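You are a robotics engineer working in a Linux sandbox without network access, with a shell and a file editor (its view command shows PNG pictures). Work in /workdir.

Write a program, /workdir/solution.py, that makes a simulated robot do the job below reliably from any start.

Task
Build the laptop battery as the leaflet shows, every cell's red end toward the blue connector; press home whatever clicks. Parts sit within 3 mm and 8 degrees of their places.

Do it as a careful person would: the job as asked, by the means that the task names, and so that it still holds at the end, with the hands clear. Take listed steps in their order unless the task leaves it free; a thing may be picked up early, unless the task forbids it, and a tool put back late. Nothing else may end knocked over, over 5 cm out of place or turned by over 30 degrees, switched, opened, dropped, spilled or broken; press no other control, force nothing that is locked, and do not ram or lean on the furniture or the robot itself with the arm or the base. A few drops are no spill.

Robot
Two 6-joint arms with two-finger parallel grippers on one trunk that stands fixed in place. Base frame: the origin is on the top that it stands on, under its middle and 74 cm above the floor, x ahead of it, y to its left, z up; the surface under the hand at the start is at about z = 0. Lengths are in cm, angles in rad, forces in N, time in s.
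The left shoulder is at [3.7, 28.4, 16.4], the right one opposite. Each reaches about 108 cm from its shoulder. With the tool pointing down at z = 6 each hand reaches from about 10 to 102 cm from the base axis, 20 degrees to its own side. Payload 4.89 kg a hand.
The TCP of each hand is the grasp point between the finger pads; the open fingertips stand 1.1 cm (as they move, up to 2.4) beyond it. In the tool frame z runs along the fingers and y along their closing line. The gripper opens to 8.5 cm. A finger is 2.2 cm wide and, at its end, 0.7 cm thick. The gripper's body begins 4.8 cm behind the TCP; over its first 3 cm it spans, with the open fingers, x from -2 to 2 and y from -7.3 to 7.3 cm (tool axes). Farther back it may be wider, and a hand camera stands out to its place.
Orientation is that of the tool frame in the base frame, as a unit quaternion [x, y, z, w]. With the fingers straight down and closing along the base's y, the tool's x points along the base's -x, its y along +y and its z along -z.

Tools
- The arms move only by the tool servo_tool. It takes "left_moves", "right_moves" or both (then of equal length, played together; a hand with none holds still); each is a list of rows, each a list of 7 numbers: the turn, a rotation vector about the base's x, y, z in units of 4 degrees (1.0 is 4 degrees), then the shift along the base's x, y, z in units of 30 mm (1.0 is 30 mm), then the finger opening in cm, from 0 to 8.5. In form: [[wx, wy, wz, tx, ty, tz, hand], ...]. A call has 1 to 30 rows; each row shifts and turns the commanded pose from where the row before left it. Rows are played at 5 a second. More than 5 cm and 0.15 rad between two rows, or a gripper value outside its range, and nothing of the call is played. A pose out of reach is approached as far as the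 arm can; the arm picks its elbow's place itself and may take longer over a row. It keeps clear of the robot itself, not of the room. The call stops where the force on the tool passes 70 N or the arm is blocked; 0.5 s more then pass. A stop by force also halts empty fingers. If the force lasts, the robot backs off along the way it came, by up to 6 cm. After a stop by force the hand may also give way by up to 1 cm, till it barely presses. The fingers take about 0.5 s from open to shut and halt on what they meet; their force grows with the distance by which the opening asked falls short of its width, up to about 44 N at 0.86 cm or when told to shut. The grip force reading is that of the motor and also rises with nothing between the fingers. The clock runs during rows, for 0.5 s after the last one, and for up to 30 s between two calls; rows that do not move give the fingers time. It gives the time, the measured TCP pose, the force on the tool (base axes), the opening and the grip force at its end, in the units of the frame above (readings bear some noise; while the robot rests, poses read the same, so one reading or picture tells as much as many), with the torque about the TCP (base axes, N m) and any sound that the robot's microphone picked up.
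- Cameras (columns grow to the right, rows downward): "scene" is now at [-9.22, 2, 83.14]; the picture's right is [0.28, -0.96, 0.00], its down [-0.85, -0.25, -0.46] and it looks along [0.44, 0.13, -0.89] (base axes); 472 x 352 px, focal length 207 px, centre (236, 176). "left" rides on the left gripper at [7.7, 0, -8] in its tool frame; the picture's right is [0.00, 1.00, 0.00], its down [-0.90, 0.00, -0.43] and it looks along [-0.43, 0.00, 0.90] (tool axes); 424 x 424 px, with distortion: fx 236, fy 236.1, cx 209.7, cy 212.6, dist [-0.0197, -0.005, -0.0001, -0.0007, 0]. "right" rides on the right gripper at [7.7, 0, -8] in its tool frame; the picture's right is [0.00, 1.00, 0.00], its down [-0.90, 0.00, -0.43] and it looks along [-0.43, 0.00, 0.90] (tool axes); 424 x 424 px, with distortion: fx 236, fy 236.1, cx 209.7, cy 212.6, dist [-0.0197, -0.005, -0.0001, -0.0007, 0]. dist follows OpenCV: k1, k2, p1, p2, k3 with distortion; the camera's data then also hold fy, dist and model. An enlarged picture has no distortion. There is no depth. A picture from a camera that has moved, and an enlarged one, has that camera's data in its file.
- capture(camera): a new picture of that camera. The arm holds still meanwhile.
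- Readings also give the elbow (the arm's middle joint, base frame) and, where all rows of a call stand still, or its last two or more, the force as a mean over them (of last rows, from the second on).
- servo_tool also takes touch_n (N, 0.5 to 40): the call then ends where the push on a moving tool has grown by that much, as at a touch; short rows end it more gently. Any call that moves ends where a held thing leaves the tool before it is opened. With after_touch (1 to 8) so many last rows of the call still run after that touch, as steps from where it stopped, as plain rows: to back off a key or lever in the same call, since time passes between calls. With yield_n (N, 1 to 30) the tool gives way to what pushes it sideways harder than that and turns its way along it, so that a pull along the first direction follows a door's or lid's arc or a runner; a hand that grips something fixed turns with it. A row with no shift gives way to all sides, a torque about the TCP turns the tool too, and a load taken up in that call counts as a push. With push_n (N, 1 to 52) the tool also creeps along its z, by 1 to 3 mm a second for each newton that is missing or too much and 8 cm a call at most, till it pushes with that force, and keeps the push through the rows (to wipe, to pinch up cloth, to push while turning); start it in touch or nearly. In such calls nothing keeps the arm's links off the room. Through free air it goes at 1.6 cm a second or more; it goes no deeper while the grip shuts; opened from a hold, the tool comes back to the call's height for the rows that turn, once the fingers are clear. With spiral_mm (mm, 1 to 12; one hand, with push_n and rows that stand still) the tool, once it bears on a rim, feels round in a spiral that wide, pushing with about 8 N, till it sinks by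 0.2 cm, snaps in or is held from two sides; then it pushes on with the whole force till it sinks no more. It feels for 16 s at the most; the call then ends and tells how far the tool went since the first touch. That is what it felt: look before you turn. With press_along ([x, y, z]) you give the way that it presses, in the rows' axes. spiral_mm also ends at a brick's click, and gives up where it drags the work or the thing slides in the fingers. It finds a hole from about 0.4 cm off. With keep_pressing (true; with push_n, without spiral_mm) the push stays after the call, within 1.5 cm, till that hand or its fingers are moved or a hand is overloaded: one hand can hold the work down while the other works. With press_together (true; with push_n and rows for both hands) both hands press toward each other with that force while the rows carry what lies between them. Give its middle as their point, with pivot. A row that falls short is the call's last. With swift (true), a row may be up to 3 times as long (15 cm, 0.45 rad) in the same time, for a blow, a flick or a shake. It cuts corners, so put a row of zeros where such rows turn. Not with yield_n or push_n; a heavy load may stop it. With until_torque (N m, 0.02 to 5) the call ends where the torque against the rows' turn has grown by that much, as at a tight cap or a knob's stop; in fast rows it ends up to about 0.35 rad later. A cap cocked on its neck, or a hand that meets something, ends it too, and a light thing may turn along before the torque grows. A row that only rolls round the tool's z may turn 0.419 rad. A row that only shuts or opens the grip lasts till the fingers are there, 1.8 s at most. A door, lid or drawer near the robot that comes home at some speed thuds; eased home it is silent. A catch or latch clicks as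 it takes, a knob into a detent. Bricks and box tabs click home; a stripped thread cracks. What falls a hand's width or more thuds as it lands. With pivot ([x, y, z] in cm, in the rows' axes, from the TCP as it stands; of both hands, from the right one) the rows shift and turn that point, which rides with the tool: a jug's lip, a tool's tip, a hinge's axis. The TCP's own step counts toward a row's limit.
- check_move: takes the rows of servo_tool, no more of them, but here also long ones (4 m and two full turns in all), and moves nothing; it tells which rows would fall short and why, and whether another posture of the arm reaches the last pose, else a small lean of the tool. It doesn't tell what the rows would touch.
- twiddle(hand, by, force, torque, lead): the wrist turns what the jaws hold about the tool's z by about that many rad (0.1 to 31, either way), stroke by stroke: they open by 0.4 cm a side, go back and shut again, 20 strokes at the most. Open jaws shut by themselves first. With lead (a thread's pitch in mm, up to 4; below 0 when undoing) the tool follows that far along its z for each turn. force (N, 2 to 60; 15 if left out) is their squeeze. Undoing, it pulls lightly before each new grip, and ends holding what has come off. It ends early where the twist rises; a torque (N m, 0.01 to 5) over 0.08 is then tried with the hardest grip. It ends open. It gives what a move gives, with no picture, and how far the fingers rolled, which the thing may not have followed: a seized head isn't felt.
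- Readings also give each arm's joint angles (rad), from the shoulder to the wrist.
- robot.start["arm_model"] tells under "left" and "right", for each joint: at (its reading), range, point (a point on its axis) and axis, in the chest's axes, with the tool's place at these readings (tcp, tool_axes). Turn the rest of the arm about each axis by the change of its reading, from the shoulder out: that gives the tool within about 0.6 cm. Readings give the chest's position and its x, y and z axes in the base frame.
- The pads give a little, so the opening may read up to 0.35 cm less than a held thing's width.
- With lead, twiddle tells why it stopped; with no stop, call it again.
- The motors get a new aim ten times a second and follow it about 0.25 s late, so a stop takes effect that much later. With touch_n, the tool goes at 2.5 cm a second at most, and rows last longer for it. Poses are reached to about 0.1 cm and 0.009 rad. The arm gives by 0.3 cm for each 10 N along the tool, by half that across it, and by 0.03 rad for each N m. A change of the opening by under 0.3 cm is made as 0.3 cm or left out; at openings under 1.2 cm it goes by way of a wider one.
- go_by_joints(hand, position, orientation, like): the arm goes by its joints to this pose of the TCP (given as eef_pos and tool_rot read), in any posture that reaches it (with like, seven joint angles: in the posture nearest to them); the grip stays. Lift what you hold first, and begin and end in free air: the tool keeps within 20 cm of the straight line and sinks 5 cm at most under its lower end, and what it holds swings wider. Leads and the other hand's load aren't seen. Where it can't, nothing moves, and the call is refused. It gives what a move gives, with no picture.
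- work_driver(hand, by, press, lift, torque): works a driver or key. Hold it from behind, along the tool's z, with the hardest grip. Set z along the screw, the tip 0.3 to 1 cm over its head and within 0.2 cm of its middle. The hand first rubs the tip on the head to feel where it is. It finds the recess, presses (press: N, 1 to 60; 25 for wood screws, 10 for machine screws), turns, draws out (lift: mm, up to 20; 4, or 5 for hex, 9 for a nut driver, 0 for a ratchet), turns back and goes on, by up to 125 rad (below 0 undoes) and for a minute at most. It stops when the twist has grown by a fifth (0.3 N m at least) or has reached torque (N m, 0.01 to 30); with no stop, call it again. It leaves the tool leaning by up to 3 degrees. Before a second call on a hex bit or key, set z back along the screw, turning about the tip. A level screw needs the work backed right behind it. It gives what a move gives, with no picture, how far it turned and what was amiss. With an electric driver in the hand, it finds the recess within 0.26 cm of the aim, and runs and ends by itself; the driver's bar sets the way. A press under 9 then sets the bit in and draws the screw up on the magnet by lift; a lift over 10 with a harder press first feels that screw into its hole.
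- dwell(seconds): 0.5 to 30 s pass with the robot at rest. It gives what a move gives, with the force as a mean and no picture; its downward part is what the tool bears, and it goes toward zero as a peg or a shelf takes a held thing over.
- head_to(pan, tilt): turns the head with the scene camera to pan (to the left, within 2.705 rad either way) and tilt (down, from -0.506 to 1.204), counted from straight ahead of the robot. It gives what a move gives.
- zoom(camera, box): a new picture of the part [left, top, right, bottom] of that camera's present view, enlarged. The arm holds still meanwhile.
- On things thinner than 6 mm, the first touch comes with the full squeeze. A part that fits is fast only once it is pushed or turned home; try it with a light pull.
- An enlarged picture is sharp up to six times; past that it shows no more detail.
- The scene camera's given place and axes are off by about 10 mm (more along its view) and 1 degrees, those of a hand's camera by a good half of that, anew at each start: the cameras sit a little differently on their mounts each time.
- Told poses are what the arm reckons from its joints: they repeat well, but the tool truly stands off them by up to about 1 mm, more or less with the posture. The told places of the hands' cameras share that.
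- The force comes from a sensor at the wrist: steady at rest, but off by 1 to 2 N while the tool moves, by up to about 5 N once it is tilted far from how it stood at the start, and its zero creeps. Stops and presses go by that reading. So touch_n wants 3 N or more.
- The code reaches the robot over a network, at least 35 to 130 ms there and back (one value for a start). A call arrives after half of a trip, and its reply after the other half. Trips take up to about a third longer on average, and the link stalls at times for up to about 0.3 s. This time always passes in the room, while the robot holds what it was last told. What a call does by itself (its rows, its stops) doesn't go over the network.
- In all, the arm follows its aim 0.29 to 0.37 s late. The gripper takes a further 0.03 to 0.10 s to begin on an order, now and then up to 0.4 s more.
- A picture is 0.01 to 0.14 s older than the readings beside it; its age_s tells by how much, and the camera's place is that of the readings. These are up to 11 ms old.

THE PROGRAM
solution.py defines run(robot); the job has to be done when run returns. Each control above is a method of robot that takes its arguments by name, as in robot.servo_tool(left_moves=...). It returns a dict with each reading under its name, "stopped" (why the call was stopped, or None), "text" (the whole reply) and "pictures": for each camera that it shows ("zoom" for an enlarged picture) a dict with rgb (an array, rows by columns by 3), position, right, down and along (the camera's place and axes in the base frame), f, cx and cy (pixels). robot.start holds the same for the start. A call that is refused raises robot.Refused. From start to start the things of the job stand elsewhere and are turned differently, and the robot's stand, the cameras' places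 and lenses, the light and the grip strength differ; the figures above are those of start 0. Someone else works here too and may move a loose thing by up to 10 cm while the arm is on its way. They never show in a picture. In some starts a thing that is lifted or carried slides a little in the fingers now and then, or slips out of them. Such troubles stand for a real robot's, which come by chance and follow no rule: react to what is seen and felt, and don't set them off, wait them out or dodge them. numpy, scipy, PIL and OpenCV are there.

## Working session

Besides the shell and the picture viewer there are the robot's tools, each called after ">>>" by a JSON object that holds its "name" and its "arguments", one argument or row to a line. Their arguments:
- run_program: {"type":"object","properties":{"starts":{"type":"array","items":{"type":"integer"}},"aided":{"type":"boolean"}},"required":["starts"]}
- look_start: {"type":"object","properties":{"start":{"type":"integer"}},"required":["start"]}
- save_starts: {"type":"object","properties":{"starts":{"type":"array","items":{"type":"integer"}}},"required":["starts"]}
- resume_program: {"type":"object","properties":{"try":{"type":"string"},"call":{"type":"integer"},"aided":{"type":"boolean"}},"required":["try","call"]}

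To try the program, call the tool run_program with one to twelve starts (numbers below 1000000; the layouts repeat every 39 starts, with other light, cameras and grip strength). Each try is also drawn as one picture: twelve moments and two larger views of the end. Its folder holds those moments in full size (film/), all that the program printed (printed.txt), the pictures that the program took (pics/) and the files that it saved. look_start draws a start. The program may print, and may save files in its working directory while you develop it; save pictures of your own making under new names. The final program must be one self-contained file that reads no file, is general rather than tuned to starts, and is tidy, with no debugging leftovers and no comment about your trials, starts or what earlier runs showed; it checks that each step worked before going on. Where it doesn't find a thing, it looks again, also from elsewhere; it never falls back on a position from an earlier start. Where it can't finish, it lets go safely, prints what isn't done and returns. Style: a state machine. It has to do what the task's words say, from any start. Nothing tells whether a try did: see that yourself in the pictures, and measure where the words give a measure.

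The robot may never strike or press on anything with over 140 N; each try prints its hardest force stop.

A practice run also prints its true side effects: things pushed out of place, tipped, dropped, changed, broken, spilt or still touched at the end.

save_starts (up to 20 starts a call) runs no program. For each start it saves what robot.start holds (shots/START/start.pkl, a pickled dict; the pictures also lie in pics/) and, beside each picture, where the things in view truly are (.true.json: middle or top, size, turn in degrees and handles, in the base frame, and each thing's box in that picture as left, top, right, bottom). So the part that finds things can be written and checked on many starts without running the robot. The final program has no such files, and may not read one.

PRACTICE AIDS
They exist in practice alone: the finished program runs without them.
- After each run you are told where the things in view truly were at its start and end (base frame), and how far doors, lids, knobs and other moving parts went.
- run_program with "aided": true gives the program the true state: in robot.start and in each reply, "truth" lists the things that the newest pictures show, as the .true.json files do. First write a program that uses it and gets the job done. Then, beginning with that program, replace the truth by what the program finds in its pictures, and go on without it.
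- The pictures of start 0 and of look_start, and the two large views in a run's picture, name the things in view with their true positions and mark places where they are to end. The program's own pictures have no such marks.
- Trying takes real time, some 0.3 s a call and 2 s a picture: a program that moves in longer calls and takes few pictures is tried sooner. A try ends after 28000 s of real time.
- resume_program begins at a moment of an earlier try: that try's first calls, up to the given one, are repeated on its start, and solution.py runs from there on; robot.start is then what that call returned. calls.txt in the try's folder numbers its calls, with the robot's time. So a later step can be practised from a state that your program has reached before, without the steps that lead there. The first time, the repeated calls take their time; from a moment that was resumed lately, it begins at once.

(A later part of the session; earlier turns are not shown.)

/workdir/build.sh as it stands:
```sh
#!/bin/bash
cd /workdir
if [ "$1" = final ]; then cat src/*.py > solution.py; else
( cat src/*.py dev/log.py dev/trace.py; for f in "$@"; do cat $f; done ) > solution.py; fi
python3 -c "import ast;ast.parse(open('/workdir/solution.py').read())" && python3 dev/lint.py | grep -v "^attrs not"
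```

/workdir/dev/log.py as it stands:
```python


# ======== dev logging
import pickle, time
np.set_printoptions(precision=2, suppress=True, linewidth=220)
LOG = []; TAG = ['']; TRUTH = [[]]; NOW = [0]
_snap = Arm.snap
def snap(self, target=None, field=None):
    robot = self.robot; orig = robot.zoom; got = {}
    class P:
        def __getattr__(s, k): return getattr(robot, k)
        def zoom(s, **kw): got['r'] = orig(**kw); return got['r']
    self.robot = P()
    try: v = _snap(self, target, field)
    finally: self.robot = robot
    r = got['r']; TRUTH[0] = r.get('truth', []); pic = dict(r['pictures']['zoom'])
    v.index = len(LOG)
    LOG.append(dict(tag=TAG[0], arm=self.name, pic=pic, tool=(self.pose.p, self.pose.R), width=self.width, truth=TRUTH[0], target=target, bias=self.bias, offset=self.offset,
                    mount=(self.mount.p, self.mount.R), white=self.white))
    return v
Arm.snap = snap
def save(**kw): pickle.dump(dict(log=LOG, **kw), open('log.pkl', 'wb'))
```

```bash
cd /workdir && sed -n 560,683p src/e_parts.py
```

```text
        return super().aligned(pose, seat) and abs(bearing(pose.R[:, 0] @ seat.R)) < 4

    def outlines(self, view, pose):
        facing = unit(pose.local(view.camera.p))[2]
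        hole = [(ring((0, 0, 0.2 * np.sign(facing)), 0.16, X, Y, 12), "bright", -1)] if abs(facing) > 0.4 else []
        return [(corners(self.size), "bright", 1)] + hole

    def measure(self, pose, views, reach=0.6):
        pose, support = super().measure(pose, views, reach)
        inside = pose(skin(np.outer(self.size, (-0.35, 0.35)), 0.3))
        return pose, support * np.mean([view.sample(view.saturation, view.project(inside)) < 0.25 for view in views])

    def patches(self, view, z):
        for level in (1.22, 1.6, 2.2):
            for blob in view.blobs(view.mask("pale", level, pixels=max(2, int(0.22 * view.scale(view.at_height(vec(212, 212), z))))), z):
                _, length, width, _ = rectangle(blob[2])
                if 1.3 < length < 4.6 and 0.3 < width < 2.4 and blob[1] > 0.72 * length * width:
                    yield blob

    def spot(self, view, bench):
        for _, _, outline in self.patches(view, bench.top + 1.1):
            middle, length, width, heading = rectangle(outline)
            if 2.9 < length < 4.2 and 1.2 < width < 2.2:
                yield flat_pose(bench.settle(view, middle, 1.1) - 0.1 * UP, wrap(heading, 180) - 90)

    def righting_grips(self, pose):
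        """If it is upside down: grips by its ends with a corner of the pads, to tip it past its edge so that it falls over."""
        if pose.R[2, 2] > -0.7:
            yield from super().righting_grips(pose)
            return
        for closing, lean in product((Y, -Y), (46, 48)):
            approach = turn(closing, lean) @ UP
            pad_end = 0.1 * UP - 0.3 * np.cross(closing, UP) - PAD_HALF * np.cross(approach, closing)
            yield Grip(self, pose, "roll", 3, pad_end, approach, -closing, turn(closing, 110) @ UP)


class LevelClamp(Clamp):
    """A clamp as it shows on the board, from which its sides can't be told: by its uppermost face."""

    def outlines(self, view, pose):
        down = lowest_axis(pose)
        return [(corners(self.size * (1 - np.abs(down)), -down * self.size / 2), "bright", 1)] + super().outlines(view, pose)[1:]


class Cover(Kind):
    name, size, tint = "upper shell", vec(24.18, 5.6, 1.7), "dark"
    depth, slacks, release, twins, entry, caught, field, leeway = 1.1, (1.4, 0.8), 1.0, (0,), 1.9, 0.25, 29.0, 60
    gentle, snaps, press_points = 8, True, (0, -8, 8)
    steps, lead = vec(0.07, 0.05, 0.25), 0.6
    free = vec(0.8, 0.8, 0.6, 6, 6, 5)
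    LABEL_SIZE, LABEL_MIDDLE = vec(14.46, 4.03, 0), vec(-1.99, 0, 0.85)

    def outlines(self, view, pose):
        return [(corners(self.size), "dark", 1), (corners(self.LABEL_SIZE, self.LABEL_MIDDLE), "dark", -1)]

    def measure(self, pose, views, reach=0.6):
        """Starts from that of the two poses with the label in the same place whose long end lies on dark."""
        long_end = [(x, y, 0.85) for x in np.linspace(9.5, 11.7, 6) for y in (-2.2, -1.2, 0, 1.2, 2.2)]
        poses = (pose, pose.turned(turn(pose.R[:, 2], 180), pose(self.LABEL_MIDDLE)))
        shades = [sum(view.sample(view.value, view.project(pose(long_end))).mean() for view in views) for pose in poses]
        return super().measure(poses[int(shades[1] < 0.9 * shades[0])], views, reach)

    def spot(self, view, bench):
        light = (view.value > 0.56 * np.percentile(view.value, 85)) & (view.saturation < 0.35)
        light = cv2.morphologyEx(light.astype(np.uint8), cv2.MORPH_OPEN, np.ones((2, 2))) > 0
        for _, area, outline in view.blobs(light, bench.top + 1.7):
            middle, length, width, heading = rectangle(outline)
            if abs(length - self.LABEL_SIZE[0]) < 1.8 and abs(width - self.LABEL_SIZE[1]) < 0.8 and area > 0.6 * length * width:
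                pose, support = self.measure(flat_pose(bench.settle(view, middle, 1.7), heading) @ Pose(-self.LABEL_MIDDLE), [view], 0.9)
                if support > 0.35:
                    yield pose

    def sides(self, pose):
        return (toward_robot(pose.R[:, 1]),)

    def moving_grips(self, pose):
        for reach in (0.25, -0.2):
            yield from self.holds(pose, "move", 10 - 4 * reach, Y, -UP, reach, (0, 15, -15), (0, 3, -3))


PLATE, CELL, FUSE, CONNECTOR, CIRCUIT, CLAMP, COVER = LOOSE_KINDS = (
    Plate(), Cell(), Fuse(), Connector(), Circuit(), Clamp(), Cover())
STANDING_PLATE, LEVEL_CLAMP = StandingPlate(), LevelClamp()


class Place:
    """One place in the shell that a part is to take."""

    def __init__(self, kind, middle, depth=None, slide=0.0, upright=()):
        self.kind, self.seat = kind, Pose(middle)
        self.depth = depth              # of the grip, where the shell leaves less room than usual
        self.slide = slide              # toward the connector: an end plate can't topple outward from the outer side of its slot
        self.upright = list(upright)    # the places of the thin parts that are to be seen upright before this one is filled
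        self.filled, self.tries, self.corrections = False, 0, 0
        self.searched = False           # whether all the bench has been searched for its part
        self.snaps_before = 0           # how many snaps had been heard when it was begun

    def __str__(self):
        return "%s at (%.1f, %.1f) cm from the shell's middle" % (self.kind.name, *self.seat.p[:2])


def leaflet_steps():
    """The places in the leaflet's order."""
    plates = [Place(PLATE, (slot, MIDDLE_RIB, 1.1), depth, slide)
              for slot, depth, slide in zip(SLOTS, (0.38, None, None, None), (-0.11, 0, 0, 0.11))]
    cells = [Place(CELL, (bay, row, 1.1)) for row in ROWS for bay in BAYS]
    cells[0].upright, cells[2].upright = plates[:], plates[3:]
    fuse, connector = Place(FUSE, (10.88, -1.595, 1.4), upright=plates[3:]), Place(CONNECTOR, (10.88, 0.635, 1.5))
    circuit = Place(CIRCUIT, (BAYS[1], 2.365, 1.15), upright=plates[1:3])
    clamps = [Place(CLAMP, (peg, MIDDLE_RIB, 2.23), upright=[circuit] if peg == PEGS[0] else ()) for peg in PEGS]
    cover = Place(COVER, (0.02, 0, 1.85), upright=[*plates, circuit])
    return [*plates, *cells, fuse, connector, circuit, *clamps, cover]


class Part:
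    """A loose part that has been seen."""

    def __init__(self, kind, pose):
        self.kind, self.pose = kind, pose
        self.failures = 0
        self.proven = False     # whether it has been recognised from close by
        self.doubted = None     # its pose when it last seemed to have moved
        self.pressed = False    # whether it has been pressed where it lies now
        self.inverted = False   # whether it is upside down, though it doesn't look it
```

```bash
cd /workdir && sed -i 's/cover = Place(COVER, (0.02, 0, 1.85)/cover = Place(COVER, (0.05, -0.07, 1.85)/' src/e_parts.py && cat /tmp/x_cov.py; cat /tmp/t_cov.py; cat dev/cov.sh; sed -n 282,480p src/g_task.py
```

```text
REPEAT=[2]
_feel_in=Crew.feel_in
def feel_in(self,seat):
    r=_feel_in(self,seat)
    while r and self.part.kind is COVER and REPEAT[0] and not self.snapped:
        REPEAT[0]-=1; print('   AGAIN'); self.arm.feel(self.arm.aim.raised(1.5),15,step=0.2); r=_feel_in(self,seat)
    return r
Crew.feel_in=feel_in
import glob,re,numpy as np
np.set_printoptions(precision=2,suppress=True,linewidth=200)
T=[];F=[]
for f in sorted(glob.glob('/workdir/runs/0[5-7]*/trace.txt')):
    n=int(f.split('/')[-2][:3])
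    if n in(72,73,74) or n<58: continue
    L=open(f).read(); i=L.find('upper shell [')
    if i<0 or L.count('cell [ 5.97 -1.35]')==0: continue
    t=[[float(x) for x in m.split()] for m in re.findall(r'feel \(8.*in shell \[(.*?)\]',L[i:])]
    T+=t[:8]; F+=t[:1]
T=np.array(T);F=np.array(F); print(len(F),'runs; first try in:',np.mean(F[:,2]<0.25),'mean first',F[:,:2].mean(0),F[:,:2].std(0))
for a,b in zip((-1,-.125,-.095,-.065,-.035,-.005,.025,.055),(-.125,-.095,-.065,-.035,-.005,.025,.055,1)):
    s=T[(T[:,1]>a)&(T[:,1]<=b)][:,2]
    print('across %+.2f..%+.2f n=%3d in %3d | .25-.45 %2d | .45-.75 %2d | .75-.99 %2d | >=1.0 %2d'%(a,b,len(s),(s<.25).sum(),((s>=.25)&(s<.45)).sum(),((s>=.45)&(s<.75)).sum(),((s>=.75)&(s<.995)).sum(),(s>=.995).sum()))
for a,b in zip((-1,-.105,-.065,-.025,.025,.065),(-.105,-.065,-.025,.025,.065,1)):
    s=T[(T[:,0]>a)&(T[:,0]<=b)][:,2]
    print('along  %+.2f..%+.2f n=%3d in %3d | .25-.45 %2d | .45-.75 %2d | .75-.99 %2d | >=1.0 %2d'%(a,b,len(s),(s<.25).sum(),((s>=.25)&(s<.45)).sum(),((s>=.45)&(s<.75)).sum(),((s>=.75)&(s<.995)).sum(),(s>=.995).sum()))
for r in "$@"; do echo "== $r"; awk '/upper shell \[/{f=1} f' $r/trace.txt | grep "feel (8\|feel (15\|TILT\|AGAIN\|FINAL [0-3] \|FINAL 12\|FINAL 16\|^[a-zT]" | sed -e 's/ left \[[^]]*\]//' -e 's/ upper shell call/ call/' | cut -c1-150; done
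        arm, kind = self.arm, grip.kind
        arm.move(grip.tool.shifted(2.2 * grip.way_out), step=1.0)
        if grip.grounded:
            touched = arm.feel(grip.tool.raised(-0.25), 4, fast_for=1.5)
        else:
            touched = arm.feel(grip.tool, 5, step=0.25, fast_for=1.0)
        if touched and arm.pose.p[2] - grip.tool.p[2] > (0.4 if grip.grounded else 0.2):
            raise Trouble("the fingers met something on the way to the %s" % kind.name)
        middle = arm.pose.local(grip.part_pose.p) * (1, 0, 1)
        if touched and grip.grounded:
            middle[2] = fingertip(grip.width) - kind.boundary(grip.part_pose.R[2])
            arm.play([arm.aim.raised(-0.06)])
        arm.set_fingers(grip.width - 0.6 if grip.purpose == "pass" else 0)
        self.bench.sighted = self.bench.sighted and np.linalg.norm(arm.force[:2]) < 3
        if not arm.has(grip):
            raise Trouble("the fingers missed the %s" % kind.name)
        grip.held = Pose(middle, grip.held.R)

    def lift(self, grip):
        """Raises the part from where it lay, and draws it out from under an arm's base, which bulges over its foot."""
        arm, bench = self.arm, self.bench
        bench.sighted = bench.sighted and not bench.over_shell(self.part.pose.p, 1)
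        if arm.feel(arm.aim.shifted(1.2 * grip.way_out), 18, step=0.3):
            self.let_go(arm, grip.opening)
            raise Trouble("the %s is caught" % grip.kind.name)
        for base in self.bases:
            lack = 2.5 - base.distance(arm.part_pose(grip.kind.points)).min()
            if lack > 0:
                arm.feel(arm.aim.shifted(lack * square_to(arm.part_pose.p - base.pose.p, UP)), 5, step=0.4)
        arm.move(arm.aim.shifted(1.8 * grip.way_out), step=1.0)

    def check_hold(self):
        """Sees whether the part has slid down in the fingers, or is held elsewhere than by its middle."""
        arm, grip = self.arm, self.arm.grip
        if not arm.has(grip):
            raise Trouble("the %s is no longer in the fingers" % grip.kind.name)
        views = [arm.snap(arm.part_pose.p, max(grip.kind.field, 9))]
        _, as_taken = fit(grip.kind, arm.part_pose, views, vec(0.03, 0.02, 0.03, 0.3, 1, 0.3), arm.pose.R, 0.15)
        pose, support = fit(grip.kind, arm.part_pose, views, vec(0.03, 0.02, 0.4, 0.3, 3, 0.3), arm.pose.R, 0.5)
        if as_taken < 0.15 and support < 0.55:
            raise Trouble("the %s has swung round in the fingers" % grip.kind.name)
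        if grip.kind is CELL and CELL.end_for_end(pose, views):
            raise Trouble("the cell is the wrong way round in the fingers")
        if support > max(0.4, as_taken + 0.12):
            grip.held = arm.pose.inverse() @ pose
        pose = grip.kind.astray(arm.part_pose, views[0])
        if pose:
            grip.held = arm.pose.inverse() @ pose
            raise Trouble("the %s is held off its middle" % grip.kind.name)

    def let_go(self, arm, opening):
        arm.grip = None
        arm.set_fingers(opening)
        arm.move(backed_off(arm.aim, 1.0), step=0.35)
        arm.move(backed_off(arm.aim, HOVER), step=1.5)

    def put_down(self, arm, fall):
        """Lowers the held part, by fall at the most, onto what is under it and leaves it there."""
        arm.feel(arm.aim.raised(-fall), 4, fast_for=fall - 1.1)
        arm.move(arm.aim.raised(0.08))
        self.part.pose = arm.part_pose
        self.let_go(arm, arm.grip.opening)

    def clear_spots(self, grip):
        """Poses of the hand that put the held part down on a clear stretch of the board, the best first."""
        arm, bench, kind = self.arm, self.bench, grip.kind
        along = max(np.eye(3), key=lambda axis: (abs(axis @ grip.landing) < 0.75) * (axis @ kind.size))
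        resting, floor, things = axes(along, -grip.landing).T, bench.floor(), self.things(arm) + self.bases
        options = []
        for (u, v), yaw in product(Bench.CLEARINGS, range(0, 360, 45)):
            pose = bench.board @ Pose((u, v, grip.landing_height), turn(UP, yaw) @ resting)
            if arm.side * (pose.p[1] - bench.board.p[1]) > -14 and all(map(bench.over_board, pose(corners(kind.size + 1)))):
                tool, room = grip.tool_at(pose), min(solid.distance(pose(kind.points)).min() for solid in things)
                awkward = abs(arm.roll(tool)) / 90 + 2 * abs(np.sin(np.radians(yaw))) + 3 * (pose.cm_from(grip.part_pose) < 3)
                if room > 0.8:
                    options.append((pose.cm_from(arm.pose) / 25 + awkward - min(room, 4), tool))
        return [tool for _, tool in sorted(options, key=lambda option: option[0])
                if arm.clearance(tool, grip.opening, things) > 0.6 and arm.clearance(tool.raised(0.3), grip.width, floor) > 0.1]

    def workable(self, tool):
        """Whether the held part, put down from this pose, leaves room for a grip that gets on with it."""
        kind, pose = self.part.kind, laid_flat(tool @ self.arm.grip.held)
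        return self.any_room(chain(kind.fitting_grips(pose, self.place), kind.righting_grips(pose)))

    def is_free(self, tool, stops):
        """Carries the held part to over a spot, and looks whether something has come to lie there meanwhile."""
        arm = self.arm
        arm.move(*stops, step=2.5)
        view = arm.snap(tool(arm.grip.held.p), 14)
        view.hide([self.part.kind.solid(arm.part_pose)], 0.4)
        self.bench.take_in(view)
        return arm.clearance(tool, arm.grip.opening, self.things(arm), arm.load) > 0.4

    def note_fall(self, pose):
        """Expects the part, which has left the fingers at pose, to lie below that."""
        bench, part = self.bench, self.part
        rest = bench.top + 0.6 if bench.over_shell(pose.p) else bench.ground(pose.p)
        part.pose = pose.raised(min(0, rest + min(part.kind.size) / 2 - pose.p[2]))
        part.proven = part.pressed = part.inverted = False
        bench.sighted = bench.sighted and not bench.over_shell(pose.p, 5)

    # fitting

    def feel_in(self, seat):
        """Lowers the part at and round its seat, going on from wherever it got lower, till it sinks in; False if never."""
        arm, bench, kind = self.arm, self.bench, self.place.kind
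        battery, opening = bench.battery(), arm.grip.width + kind.release
        drop = next(d for d in np.arange(0, 1.3, 0.05) if d > 1.1 or arm.clearance(arm.grip.tool_at(seat.raised(d)), opening, battery) > -0.03)
        drop = drop if drop > 0.18 and not kind.snaps else -0.1 - 0.04 * kind.gentle

        def gap_at(spot):
            along, across, around = spot * kind.steps
            goal = arm.grip.tool_at(seat.shifted(bench.shell.R @ vec(along, across, 0)) @ spin(UP, around))
            over = goal.raised(kind.entry + 0.1)
            arm.move(arm.aim.raised(np.clip(over.p[2] - arm.aim.p[2], 0, 0.5)), over, step=0.7)
            arm.settle()
            if arm.feel(goal.raised(drop), kind.gentle):
                arm.play([arm.aim.raised(0.03)])
            return arm.pose.p[2] - goal.p[2]

        nudges = sorted(product(range(-3, 4), range(-3, 4), (0, 1, -1)), key=lambda n: np.linalg.norm(n * vec(1.1, 1, 1.9)))
        gaps, centre = {}, (0, 0, 0)
        while len(gaps) < 23:
            spot = next(spot for spot in (tuple(np.add(centre, nudge)) for nudge in nudges) if spot not in gaps)
            gaps[spot] = gap_at(spot)
            if self.snapped or gaps[spot] < max(kind.caught, drop + 0.15):
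                return True
            if gaps[spot] < gaps[centre] - kind.lead:
                centre = spot
        lowest = min(gaps, key=gaps.get)
        sunk = kind.snaps and gaps[lowest] < min(np.median(list(gaps.values())) - 0.15, kind.caught + 0.3)
        return sunk and gap_at(lowest) < gaps[lowest] + 0.08

    @property
    def snapped(self):
        """Whether a catch has been heard to take for the place that is being filled."""
        return self.place.kind.snaps and self.left.snaps + self.right.snaps > self.place.snaps_before

    def tips_on(self, x):
        """The hand that stands with its shut fingertips on the part's top, x along from its middle."""
        pose, kind = self.part.pose, self.part.kind
        return handy(self.arm, shut_tips(pose((x, 0, kind.size[2] / 2)), pose.R @ np.cross(kind.closing, UP)))

    @staticmethod
    def height_under(arm, tips):
        """How much higher than expected the shut fingertips meet what is under them."""
        arm.feel(tips.raised(-0.7), 5, fast_for=arm.aim.p[2] - tips.p[2] - 0.8)
        return arm.pose.p[2] - tips.p[2]


class Assembly(Crew):
    """The state machine.  Each state is a method that returns the name of the next state."""

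    TRIES, SETBACKS = 24, 80
    CALIBRATION_VIEWS = ((90, 36, 24, 18, 0), (90, -8, 19, 12, 0), (0, 4, 22, 12, -8), (0, 2, 32, 12, 0), (0, 4, 22, 12, 8),
                         (-90, -8, 19, 12, 0), (-90, 36, 24, 18, 0))

    def __init__(self, robot):
        super().__init__(robot)
        self.troubles = (Trouble, robot.Refused, ArithmeticError, ValueError, RuntimeError, cv2.error)
        self.setbacks = 0
        self.grip = None        # the grip that is planned
        self.lost = None        # where a part was last expected in vain
        self.heights = []       # how much too high the part that was put in last stands, at each point felt
        self.lean = 0.0         # of the plate that was inspected last, in degrees toward the connector
        self.overhang = 0.0     # of the protection board's top edge, toward the far side

    def run(self):
        state = "survey"
        while state != "end":
            try:
                state = getattr(self, state)()
            except self.troubles as trouble:
                print("%s: %s" % (state, trouble))
                self.setbacks += 1
                state = "end" if self.setbacks > self.SETBACKS + 4 else "leave" if self.setbacks > self.SETBACKS else "recover"
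        missing = [str(place) for place in (self.bench.places if self.bench else leaflet_steps()) if not place.filled]
        print("Not done: " + "; ".join(missing) if missing else "The battery is built.")

    # getting to know the bench

    def survey(self):
        """Finds the lower shell by the red plus signs on its floor."""
        for middle in (10, -5, 25):
            for arm in self.arms:
                arm.move(arm.aim.raised(max(0, 38 - arm.aim.p[2])), self.post(arm, middle))
            for arm, view in [(arm, arm.snap()) for arm in self.arms]:
                dark = view.blobs(view.value < 0.4 * np.percentile(view.value, 85), 1.8)
                for spot in sorted((m for m, area, _ in dark if 50 < area < 400 and 12 < m[0] < 58), key=lambda m: m[0]):
                    shell = find_crosses(arm.snap(spot, 31), 1.0 + FLOOR)[0]
                    if shell is not None:
                        self.bench = Bench(shell, self.bases)
                        return "calibrate"
        print("The lower shell is nowhere to be seen.")
        return "leave"

    def calibrate(self):
        """Finds how each camera sits on its hand, from the plus signs seen from several ways, and makes the arms agree."""
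        bench = self.bench
```

```bash
cd /workdir && ./build.sh && wc -l solution.py
```

```text
unused globals []
attrs never used []
lines 2695 longest 145
2932 solution.py
```

>>> {"name": "run_program", "arguments": {
  "starts": [429,432,435,438,441,444,447,450,453,456,459,462],
  "aided": true
}}

```text
start 429: the program ran to its end; ended at 1213 s after 953 calls; force stops 0; side effects: none; picture: runs/078_start429/film.png
truly, at the start (base frame, cm): green battery cell middle [26.5, 47.6, 0.9], turned -158.0 degrees; green battery cell middle [22.8, 23.7, 1.9], turned 90.0 degrees; green battery cell middle [42.9, 32.9, 1.9], turned 113.0 degrees; green battery cell middle [28.2, 23.7, 1.9], turned -90.0 degrees; green battery cell middle [22.6, 34.4, 2.1], turned -61.0 degrees; green battery cell middle [33.6, 23.7, 1.9], turned -90.0 degrees; protection board middle [21.8, 5.5, 2.0], turned -90.0 degrees; cell clamp middle [31.5, -12.5, 2.0], turned -82.0 degrees; cell clamp middle [31.5, -17.7, 2.0], turned -100.0 degrees; cell clamp middle [31.5, -22.9, 2.0], turned -86.0 degrees; connector block middle [42.4, -8.7, 1.6], turned 77.0 degrees; thermal fuse middle [42.3, -28.1, 1.4], turned -35.0 degrees; upper battery shell middle [39.5, 5.5, 1.8], turned -90.0 degrees; battery leaflet middle [56.2, 3.6, 13.3], turned -91.0 degrees; lower battery shell middle [29.8, 5.5, 2.2], turned -90.0 degrees; grey job board middle [30.3, 5.5, 1.0], turned -90.0 degrees
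truly, at the end (base frame, cm): contact plate middle [29.5, -3.9, 2.1], turned -90.0 degrees; green battery cell middle [28.4, 6.4, 2.1], turned -90.0 degrees; connector block middle [30.4, -5.3, 2.5], turned 90.0 degrees; upper battery shell middle [29.8, 5.6, 2.8], turned -90.0 degrees
real 1350 s | 16 seen, off: [] | 1 notes: The battery is built.

start 432: the program ran to its end; ended at 1189 s after 989 calls; force stops 0; side effects: none; picture: runs/078_start432/film.png
truly, at the start (base frame, cm): green battery cell middle [45.7, 35.4, 1.9], turned 155.0 degrees; green battery cell middle [44.1, 40.9, 1.9], turned -14.0 degrees; green battery cell middle [38.2, 53.3, 0.9], turned 164.0 degrees; green battery cell middle [43.0, 27.4, 1.9], turned 19.0 degrees; cell clamp middle [36.5, -7.5, 2.0], turned -82.0 degrees; cell clamp middle [36.5, -12.7, 2.0], turned -100.0 degrees; cell clamp middle [36.5, -17.9, 2.0], turned -86.0 degrees; connector block middle [46.5, -7.6, 1.6], turned 40.0 degrees; thermal fuse middle [46.7, -23.4, 1.4], turned 153.0 degrees; upper battery shell middle [44.5, 10.5, 1.8], turned -90.0 degrees; battery leaflet middle [61.3, 6.7, 13.3], turned -90.0 degrees; lower battery shell middle [34.8, 10.5, 2.2], turned -90.0 degrees; grey job board middle [35.3, 10.5, 1.0], turned -90.0 degrees
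truly, at the end (base frame, cm): contact plate middle [34.6, 1.1, 2.1], turned -90.0 degrees; green battery cell middle [35.8, 4.6, 2.1], turned -90.0 degrees; green battery cell middle [33.6, 18.4, 2.1], turned -90.0 degrees; green battery cell middle [33.5, 4.6, 2.1], turned -90.0 degrees; green battery cell middle [35.7, 11.5, 2.1], turned -90.0 degrees; connector block middle [35.5, -0.3, 2.5], turned -90.0 degrees; upper battery shell middle [34.9, 10.6, 2.8], turned -90.0 degrees
real 1301 s | 15 seen, off: [] | 4 notes: pick: the part slipped out of the fingers | The protection board is not where it was expected. | The cell clamp is not where it was expected. | The battery is built.

start 435: the program ran to its end; ended at 1412 s after 1054 calls; force stops 0; side effects: none; picture: runs/078_start435/film.png
truly, at the start (base frame, cm): green battery cell middle [44.8, 40.9, 1.9], turned 38.0 degrees; green battery cell middle [44.2, 29.4, 1.9], turned -124.0 degrees; connector block middle [41.5, -8.4, 1.6], turned 103.0 degrees; thermal fuse middle [47.8, -21.7, 1.4], turned -129.0 degrees; upper battery shell middle [44.5, 10.5, 1.8], turned -90.0 degrees; battery leaflet middle [61.3, 10.5, 13.3], turned -90.0 degrees
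truly, at the end (base frame, cm): contact plate middle [34.6, 1.2, 2.1], turned -92.0 degrees; green battery cell middle [33.5, 11.4, 2.1], turned -90.0 degrees; green battery cell middle [35.7, 11.4, 2.1], turned -90.0 degrees; connector block middle [35.5, -0.3, 2.5], turned -90.0 degrees; upper battery shell middle [34.9, 10.6, 2.8], turned -90.0 degrees
real 1543 s | 15 seen, off: [] | 4 notes: insert: the part slipped out of the fingers | The contact plate is not where it was expected. | The cell clamp is not where it was expected. | The battery is built.

start 438: the program ran to its end; ended at 1321 s after 1064 calls; force stops 0; side effects: none; picture: runs/078_start438/film.png
truly, at the start (base frame, cm): green battery cell middle [18.1, 38.1, 1.9], turned 44.0 degrees; green battery cell middle [18.6, 29.2, 1.9], turned -2.0 degrees; green battery cell middle [28.2, 33.5, 1.9], turned 90.0 degrees; green battery cell middle [28.2, 23.7, 1.9], turned -90.0 degrees; green battery cell middle [36.0, 45.5, 0.9], turned -1.0 degrees; green battery cell middle [38.5, 22.2, 1.9], turned -38.0 degrees; protection board middle [21.8, 5.5, 2.0], turned -90.0 degrees; connector block middle [42.3, -11.4, 1.6], turned 82.0 degrees; thermal fuse middle [51.2, -22.5, 0.4], turned -150.0 degrees; upper battery shell middle [39.5, 5.5, 1.8], turned -90.0 degrees; battery leaflet middle [57.4, 2.9, 13.3], turned -93.0 degrees; lower battery shell middle [29.8, 5.5, 2.2], turned -90.0 degrees; grey job board middle [30.3, 5.5, 1.0], turned -90.0 degrees
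truly, at the end (base frame, cm): contact plate middle [29.5, -3.9, 2.1], turned -90.0 degrees; green battery cell middle [28.4, -0.4, 2.1], turned -90.0 degrees; green battery cell middle [30.7, 6.5, 2.1], turned -90.0 degrees; connector block middle [30.4, -5.3, 2.5], turned -90.0 degrees; upper battery shell middle [29.8, 5.6, 2.8], turned -90.0 degrees
real 1448 s | 16 seen, off: [] | 2 notes: insert: the part slipped out of the fingers | The battery is built.

start 441: the program ran to its end; ended at 1271 s after 1012 calls; force stops 0; side effects: none; picture: runs/078_start441/film.png
truly, at the start (base frame, cm): green battery cell middle [38.5, 31.6, 2.0], turned 109.0 degrees; green battery cell middle [47.4, 42.3, 1.9], turned -33.0 degrees; green battery cell middle [44.2, 28.5, 1.9], turned 96.0 degrees; cell clamp middle [36.5, -7.5, 2.0], turned -82.0 degrees; cell clamp middle [36.5, -12.7, 2.0], turned -100.0 degrees; cell clamp middle [36.5, -17.9, 2.0], turned -86.0 degrees; connector block middle [48.2, -7.0, 1.6], turned -33.0 degrees; thermal fuse middle [41.6, -26.7, 0.4], turned -171.0 degrees; upper battery shell middle [46.0, 10.7, 1.8], turned 93.0 degrees; battery leaflet middle [62.0, 12.4, 13.3], turned -87.0 degrees; lower battery shell middle [34.8, 10.5, 2.2], turned -90.0 degrees; grey job board middle [35.3, 10.5, 1.0], turned -90.0 degrees
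truly, at the end (base frame, cm): contact plate middle [34.7, 1.2, 2.1], turned -91.0 degrees; green battery cell middle [35.8, 4.7, 2.1], turned -90.0 degrees; green battery cell middle [33.6, 11.5, 2.1], turned -90.0 degrees; green battery cell middle [35.8, 18.3, 2.1], turned -90.0 degrees; connector block middle [35.5, -0.3, 2.5], turned -90.0 degrees; upper battery shell middle [34.9, 10.6, 2.8], turned -90.0 degrees
real 1404 s | 16 seen, off: [] | 2 notes: The cell clamp is not where it was expected. | The battery is built.

start 444: the program ran to its end; ended at 1254 s after 993 calls; force stops 0; side effects: none; picture: runs/078_start444/film.png
truly, at the start (base frame, cm): green battery cell middle [48.4, 45.2, 1.9], turned -80.0 degrees; green battery cell middle [41.1, 46.4, 2.1], turned -162.0 degrees; green battery cell middle [46.4, 31.1, 1.9], turned 4.0 degrees; cell clamp middle [36.5, -2.5, 2.0], turned -82.0 degrees; cell clamp middle [36.5, -7.7, 2.0], turned -100.0 degrees; cell clamp middle [36.5, -12.9, 2.0], turned -86.0 degrees; connector block middle [41.5, -6.4, 1.6], turned 38.0 degrees; thermal fuse middle [53.4, -11.0, 0.4], turned -35.0 degrees; upper battery shell middle [44.5, 15.5, 1.8], turned -90.0 degrees; battery leaflet middle [61.3, 15.5, 13.3], turned -90.0 degrees; lower battery shell middle [34.8, 15.5, 2.2], turned -90.0 degrees; grey job board middle [35.3, 15.5, 1.0], turned -90.0 degrees
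truly, at the end (base frame, cm): contact plate middle [34.6, 6.1, 2.1], turned -90.0 degrees; green battery cell middle [33.6, 16.5, 2.1], turned -90.0 degrees; green battery cell middle [33.6, 23.4, 2.1], turned -91.0 degrees; green battery cell middle [35.8, 16.5, 2.1], turned -90.0 degrees; connector block middle [35.5, 4.7, 2.5], turned -90.0 degrees; upper battery shell middle [34.9, 15.6, 2.8], turned -90.0 degrees
real 1381 s | 15 seen, off: [] | 3 notes: insert: the part slipped out of the fingers | The cell clamp is not where it was expected. | The battery is built.

start 447: the program ran to its end; ended at 1259 s after 977 calls; force stops 0; side effects: none; picture: runs/078_start447/film.png
truly, at the start (base frame, cm): green battery cell middle [43.7, 34.3, 1.9], turned -127.0 degrees; green battery cell middle [41.8, 44.8, 1.9], turned -100.0 degrees; green battery cell middle [38.6, 28.7, 1.9], turned -90.0 degrees; cell clamp middle [36.5, -7.5, 2.0], turned -82.0 degrees; cell clamp middle [36.5, -12.7, 2.0], turned -100.0 degrees; cell clamp middle [36.5, -17.9, 2.0], turned -86.0 degrees; connector block middle [43.2, -7.4, 1.6], turned 107.0 degrees; thermal fuse middle [47.3, -24.6, 0.4], turned 56.0 degrees; upper battery shell middle [44.5, 10.5, 1.8], turned -90.0 degrees; battery leaflet middle [62.8, 7.6, 13.3], turned -88.0 degrees; lower battery shell middle [34.8, 10.5, 2.2], turned -90.0 degrees; grey job board middle [35.3, 10.5, 1.0], turned -90.0 degrees
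truly, at the end (base frame, cm): contact plate middle [34.7, 1.2, 2.1], turned -91.0 degrees; green battery cell middle [35.8, 4.6, 2.1], turned -90.0 degrees; green battery cell middle [33.6, 4.6, 2.1], turned -90.0 degrees; green battery cell middle [35.8, 11.5, 2.1], turned -90.0 degrees; connector block middle [35.5, -0.3, 2.5], turned -90.0 degrees; upper battery shell middle [34.9, 10.5, 2.8], turned -90.0 degrees
real 1338 s | 15 seen, off: [] | 2 notes: The thermal fuse is not where it was expected. | The battery is built.

start 450: the program ran to its end; ended at 1271 s after 1015 calls; force stops 0; side effects: none; picture: runs/078_start450/film.png
truly, at the start (base frame, cm): green battery cell middle [20.6, 38.4, 1.9], turned 143.0 degrees; green battery cell middle [16.1, -2.4, 1.7], turned 24.0 degrees; green battery cell middle [17.4, 25.2, 1.9], turned 138.0 degrees; green battery cell middle [28.2, 23.7, 1.9], turned -90.0 degrees; green battery cell middle [41.0, 35.2, 1.9], turned -42.0 degrees; green battery cell middle [33.6, 23.7, 1.9], turned -90.0 degrees; protection board middle [21.8, 5.5, 2.0], turned -90.0 degrees; cell clamp middle [31.5, -12.5, 2.0], turned -82.0 degrees; cell clamp middle [31.5, -17.7, 2.0], turned -100.0 degrees; cell clamp middle [31.5, -22.9, 2.0], turned -86.0 degrees; connector block middle [43.4, -10.1, 1.6], turned 20.0 degrees; thermal fuse middle [45.6, -15.8, 0.4], turned -9.0 degrees; upper battery shell middle [39.5, 5.5, 1.8], turned -90.0 degrees; battery leaflet middle [56.3, 5.5, 13.3], turned -90.0 degrees; lower battery shell middle [29.8, 5.5, 2.2], turned -90.0 degrees; grey job board middle [30.3, 5.5, 1.0], turned -90.0 degrees
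truly, at the end (base frame, cm): contact plate middle [29.6, -3.9, 2.1], turned -90.0 degrees; green battery cell middle [28.5, 6.5, 2.1], turned -90.0 degrees; green battery cell middle [30.7, -0.3, 2.1], turned -90.0 degrees; connector block middle [30.5, -5.3, 2.5], turned -89.0 degrees; thermal fuse middle [28.3, -5.3, 2.4], turned 90.0 degrees; upper battery shell middle [29.8, 5.5, 2.8], turned -90.0 degrees
real 1405 s | 16 seen, off: [] | 2 notes: The cell clamp is not where it was expected. | The battery is built.

start 453: the program ran to its end; ended at 1299 s after 1068 calls; force stops 0; side effects: none; picture: runs/078_start453/film.png
truly, at the start (base frame, cm): green battery cell middle [43.8, 39.9, 1.8], turned -83.0 degrees; green battery cell middle [32.8, 19.5, 1.9], turned -15.0 degrees; green battery cell middle [42.3, 20.4, 1.9], turned 11.0 degrees; cell clamp middle [36.5, -12.5, 2.0], turned -82.0 degrees; cell clamp middle [36.5, -17.7, 2.0], turned -100.0 degrees; connector block middle [47.5, -13.1, 1.6], turned 30.0 degrees; thermal fuse middle [57.4, -28.1, 0.4], turned 78.0 degrees; upper battery shell middle [44.5, 5.5, 1.8], turned -90.0 degrees; battery leaflet middle [61.4, -2.2, 13.3], turned -87.0 degrees; lower battery shell middle [34.8, 5.5, 2.2], turned -90.0 degrees; grey job board middle [35.3, 5.5, 1.0], turned -90.0 degrees
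truly, at the end (base frame, cm): contact plate middle [34.6, -3.8, 2.1], turned -91.0 degrees; green battery cell middle [33.5, -0.4, 2.1], turned -90.0 degrees; green battery cell middle [35.8, 13.3, 2.1], turned -90.0 degrees; green battery cell middle [35.7, 6.5, 2.1], turned -90.0 degrees; cell clamp middle [34.6, 11.3, 3.2], turned -90.0 degrees; cell clamp middle [34.6, 4.4, 3.2], turned -81.0 degrees; connector block middle [35.5, -5.3, 2.5], turned 90.0 degrees; upper battery shell middle [34.9, 5.5, 2.8], turned -90.0 degrees
real 1414 s | 16 seen, off: ['14:clamp[ 0. -0. -0.] y9 t0'] | 5 notes: pick: the part slipped out of the fingers | insert: the part slipped out of the fingers | insert: the part slipped out of the fingers | The battery is built.

start 456: the program ran to its end; ended at 1311 s after 992 calls; force stops 0; side effects: none; picture: runs/078_start456/film.png
truly, at the start (base frame, cm): green battery cell middle [37.9, 34.0, 1.9], turned -156.0 degrees; green battery cell middle [47.6, 28.6, 1.9], turned -127.0 degrees; green battery cell middle [36.0, 43.3, 2.0], turned -66.0 degrees; green battery cell middle [34.2, 28.7, 1.9], turned -179.0 degrees; cell clamp middle [36.5, -7.5, 2.0], turned -82.0 degrees; cell clamp middle [36.5, -12.7, 2.0], turned -100.0 degrees; cell clamp middle [36.5, -17.9, 2.0], turned -86.0 degrees; connector block middle [47.2, -7.7, 1.6], turned -103.0 degrees; thermal fuse middle [56.0, -15.3, 0.4], turned 158.0 degrees; upper battery shell middle [44.5, 10.5, 1.8], turned -90.0 degrees; battery leaflet middle [62.1, 12.4, 13.3], turned -88.0 degrees; lower battery shell middle [34.8, 10.5, 2.2], turned -90.0 degrees; grey job board middle [35.3, 10.5, 1.0], turned -90.0 degrees
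truly, at the end (base frame, cm): contact plate middle [34.6, 1.2, 2.1], turned -89.0 degrees; green battery cell middle [35.7, 4.6, 2.1], turned -90.0 degrees; green battery cell middle [35.7, 11.4, 2.1], turned -90.0 degrees; green battery cell middle [33.5, 11.5, 2.1], turned -90.0 degrees; green battery cell middle [35.7, 18.3, 2.1], turned -90.0 degrees; connector block middle [35.5, -0.3, 2.5], turned -90.0 degrees; upper battery shell middle [34.9, 10.6, 2.8], turned -90.0 degrees
real 1412 s | 15 seen, off: [] | 1 notes: The battery is built.

start 459: the program ran to its end; ended at 1433 s after 1156 calls; force stops 0; side effects: none; picture: runs/078_start459/film.png
truly, at the start (base frame, cm): green battery cell middle [42.5, 37.8, 1.9], turned 109.0 degrees; green battery cell middle [33.7, 30.6, 2.1], turned -28.0 degrees; connector block middle [43.5, -10.2, 1.6], turned 9.0 degrees; thermal fuse middle [46.4, -24.0, 0.4], turned 38.0 degrees; upper battery shell middle [39.5, 5.5, 1.8], turned -90.0 degrees; battery leaflet middle [57.5, 4.0, 13.3], turned -89.0 degrees; lower battery shell middle [29.8, 5.5, 2.2], turned -90.0 degrees; grey job board middle [30.3, 5.5, 1.0], turned -90.0 degrees
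truly, at the end (base frame, cm): contact plate middle [29.6, -3.8, 2.1], turned -90.0 degrees; green battery cell middle [28.4, -0.4, 2.1], turned -90.0 degrees; green battery cell middle [28.5, 13.3, 2.1], turned -90.0 degrees; connector block middle [30.4, -5.3, 2.5], turned -90.0 degrees; upper battery shell middle [29.8, 5.6, 2.8], turned -90.0 degrees
real 1549 s | 17 seen, off: [] | 6 notes: pick: the thermal fuse seems to have moved | The thermal fuse is not where it was expected. | The cell clamp is not where it was expected. | The battery is built.

start 462: the program ran to its end; ended at 1206 s after 958 calls; force stops 0; side effects: none; picture: runs/078_start462/film.png
truly, at the start (base frame, cm): green battery cell middle [33.8, 38.9, 1.9], turned 146.0 degrees; green battery cell middle [39.7, 30.1, 1.9], turned -164.0 degrees; green battery cell middle [33.6, 23.7, 1.9], turned -90.0 degrees; cell clamp middle [31.5, -12.5, 2.0], turned -82.0 degrees; cell clamp middle [31.5, -17.7, 2.0], turned -100.0 degrees; cell clamp middle [31.5, -22.9, 2.0], turned -86.0 degrees; connector block middle [42.1, -9.8, 1.6], turned 99.0 degrees; thermal fuse middle [39.3, -18.4, 1.4], turned -37.0 degrees; upper battery shell middle [39.3, 10.6, 1.8], turned 89.0 degrees; battery leaflet middle [55.9, 7.0, 13.3], turned -91.0 degrees; lower battery shell middle [29.8, 5.5, 2.2], turned -90.0 degrees; grey job board middle [30.3, 5.5, 1.0], turned -90.0 degrees
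truly, at the end (base frame, cm): contact plate middle [29.6, -3.9, 2.1], turned -91.0 degrees; green battery cell middle [28.5, -0.5, 2.1], turned -90.0 degrees; green battery cell middle [28.5, 13.4, 2.1], turned -90.0 degrees; green battery cell middle [30.7, 6.5, 2.1], turned -90.0 degrees; connector block middle [30.5, -5.3, 2.5], turned -90.0 degrees; upper battery shell middle [29.8, 5.6, 2.8], turned -90.0 degrees
real 1301 s | 15 seen, off: [] | 1 notes: The battery is built.
```

```bash
cd /workdir && grep -n "clamp" runs/078_start453/trace.txt | cut -c1-220 | sed -n 1,120p
```

```text
6:   take_in v19 {'plate': 3, 'cell': 6, ' fuse': 1, 'ector': 1, 'board': 1, 'clamp': 2, 'shell': 1}
13:   plate [ 28.3 -12.    1.9] 84; clamp [ 36.5 -12.6   2.1] -81; plate [ 28.3 -19.6   1.9] 89; plate [ 28.3 -15.8   1.9] 89; plate [ 28.3 -23.5   1.9] 90; clamp [ 36.5 -17.7   2.1] -99; clamp [ 36.5 -23.    2.1] -85; s
363:[examine] t=1022 call=828 cell clamp [-5.78 -0.25]
364:   recognise ell clamp v[158, 159] #578 sup 0.97 [ 36.5  -12.52   2.03] y-82.0 t0.0 R2[-0. -0.  1.] T[36.5, -12.5, 2.0] y-82 t0
368:   #579 ell clamp v[160] sup 0.93 [ 36.53 -12.53   2.02] y-82.0 t0.0 d[ 0.03 -0.01 -0.01] w[-0.  0.  0.] T[36.5, -12.5, 2.0] y-82 t0
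375:[examine] t=1048 call=850 cell clamp [-5.78 -0.25]
377:   recognise ell clamp v[163, 164] #589 sup 0.98 [34.62 11.18  3.39] y90.2 t1.5 R2[0.   0.03 1.  ] T[34.6, 11.2, 3.4] y-90 t0
386:[examine] t=1070 call=873 cell clamp [ 1.08 -0.25]
388:   recognise ell clamp v[167, 168] #604 sup 0.97 [ 36.5  -17.73   2.02] y80.1 t0.0 R2[-0.  0.  1.] T[36.5, -17.7, 2.0] y-100 t0
392:   #605 ell clamp v[169] sup 0.92 [ 36.52 -17.72   2.02] y80.0 t0.0 d[ 0.02  0.01 -0.  ] w[ 0.  0. -0.] T[36.5, -17.7, 2.0] y-100 t0
395:   #607 ell clamp v[170] sup 0.60 [34.59  4.31  5.14] y90.2 t0.4 d[ 0.04 -0.01  0.03] w[-0.  -0.5 -0. ] T[34.6, 4.3, 4.9] y-90 t0
396:   #608 ell clamp v[170] sup 0.81 [34.64  4.31  4.96] y90.2 t2.1 d[-0.01 -0.01  0.21] w[-0.  2. -0.] T[34.6, 4.3, 4.9] y-90 t0
397:   HOLD ell clamp truth-expected (tool axes) [ 0.03 -0.03  0.26] tilt 0; taken [-0.01 -0.01  0.2 ]
410:[examine] t=1123 call=919 cell clamp [ 7.95 -0.25]
412:   recognise ell clamp v[173, 174] #623 sup 0.93 [ 36.51 -22.92   2.02] y-86.0 t0.0 R2[-0.  0.  1.] T[36.5, -22.9, 2.0] y-86 t0
416:   #624 ell clamp v[175] sup 0.95 [ 36.55 -22.9    2.02] y-86.0 t0.0 d[ 0.04  0.02 -0.  ] w[-0.  0. -0.] T[36.5, -22.9, 2.0] y-86 t0
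419:   #626 ell clamp v[176] sup 0.81 [34.63 -2.5   5.12] y-90.0 t0.7 d[0.01 0.   0.02] w[0. 1. 0.] T[34.6, -2.5, 5.1] y-90 t1
420:   #627 ell clamp v[176] sup 0.83 [34.64 -2.5   5.09] y-90.0 t1.2 d[-0.    0.    0.05] w[0.  1.5 0. ] T[34.6, -2.5, 5.1] y-90 t1
421:   HOLD ell clamp truth-expected (tool axes) [ 0.05 -0.03  0.04] tilt 1; taken [ 0.01 -0.03 -0.  ]
493:   FINAL 13 cell clamp [-0.03 -0.05 -0.03] 0.0 0
494:   FINAL 14 cell clamp [ 0.01 -0.05 -0.03] 9.0 0
```

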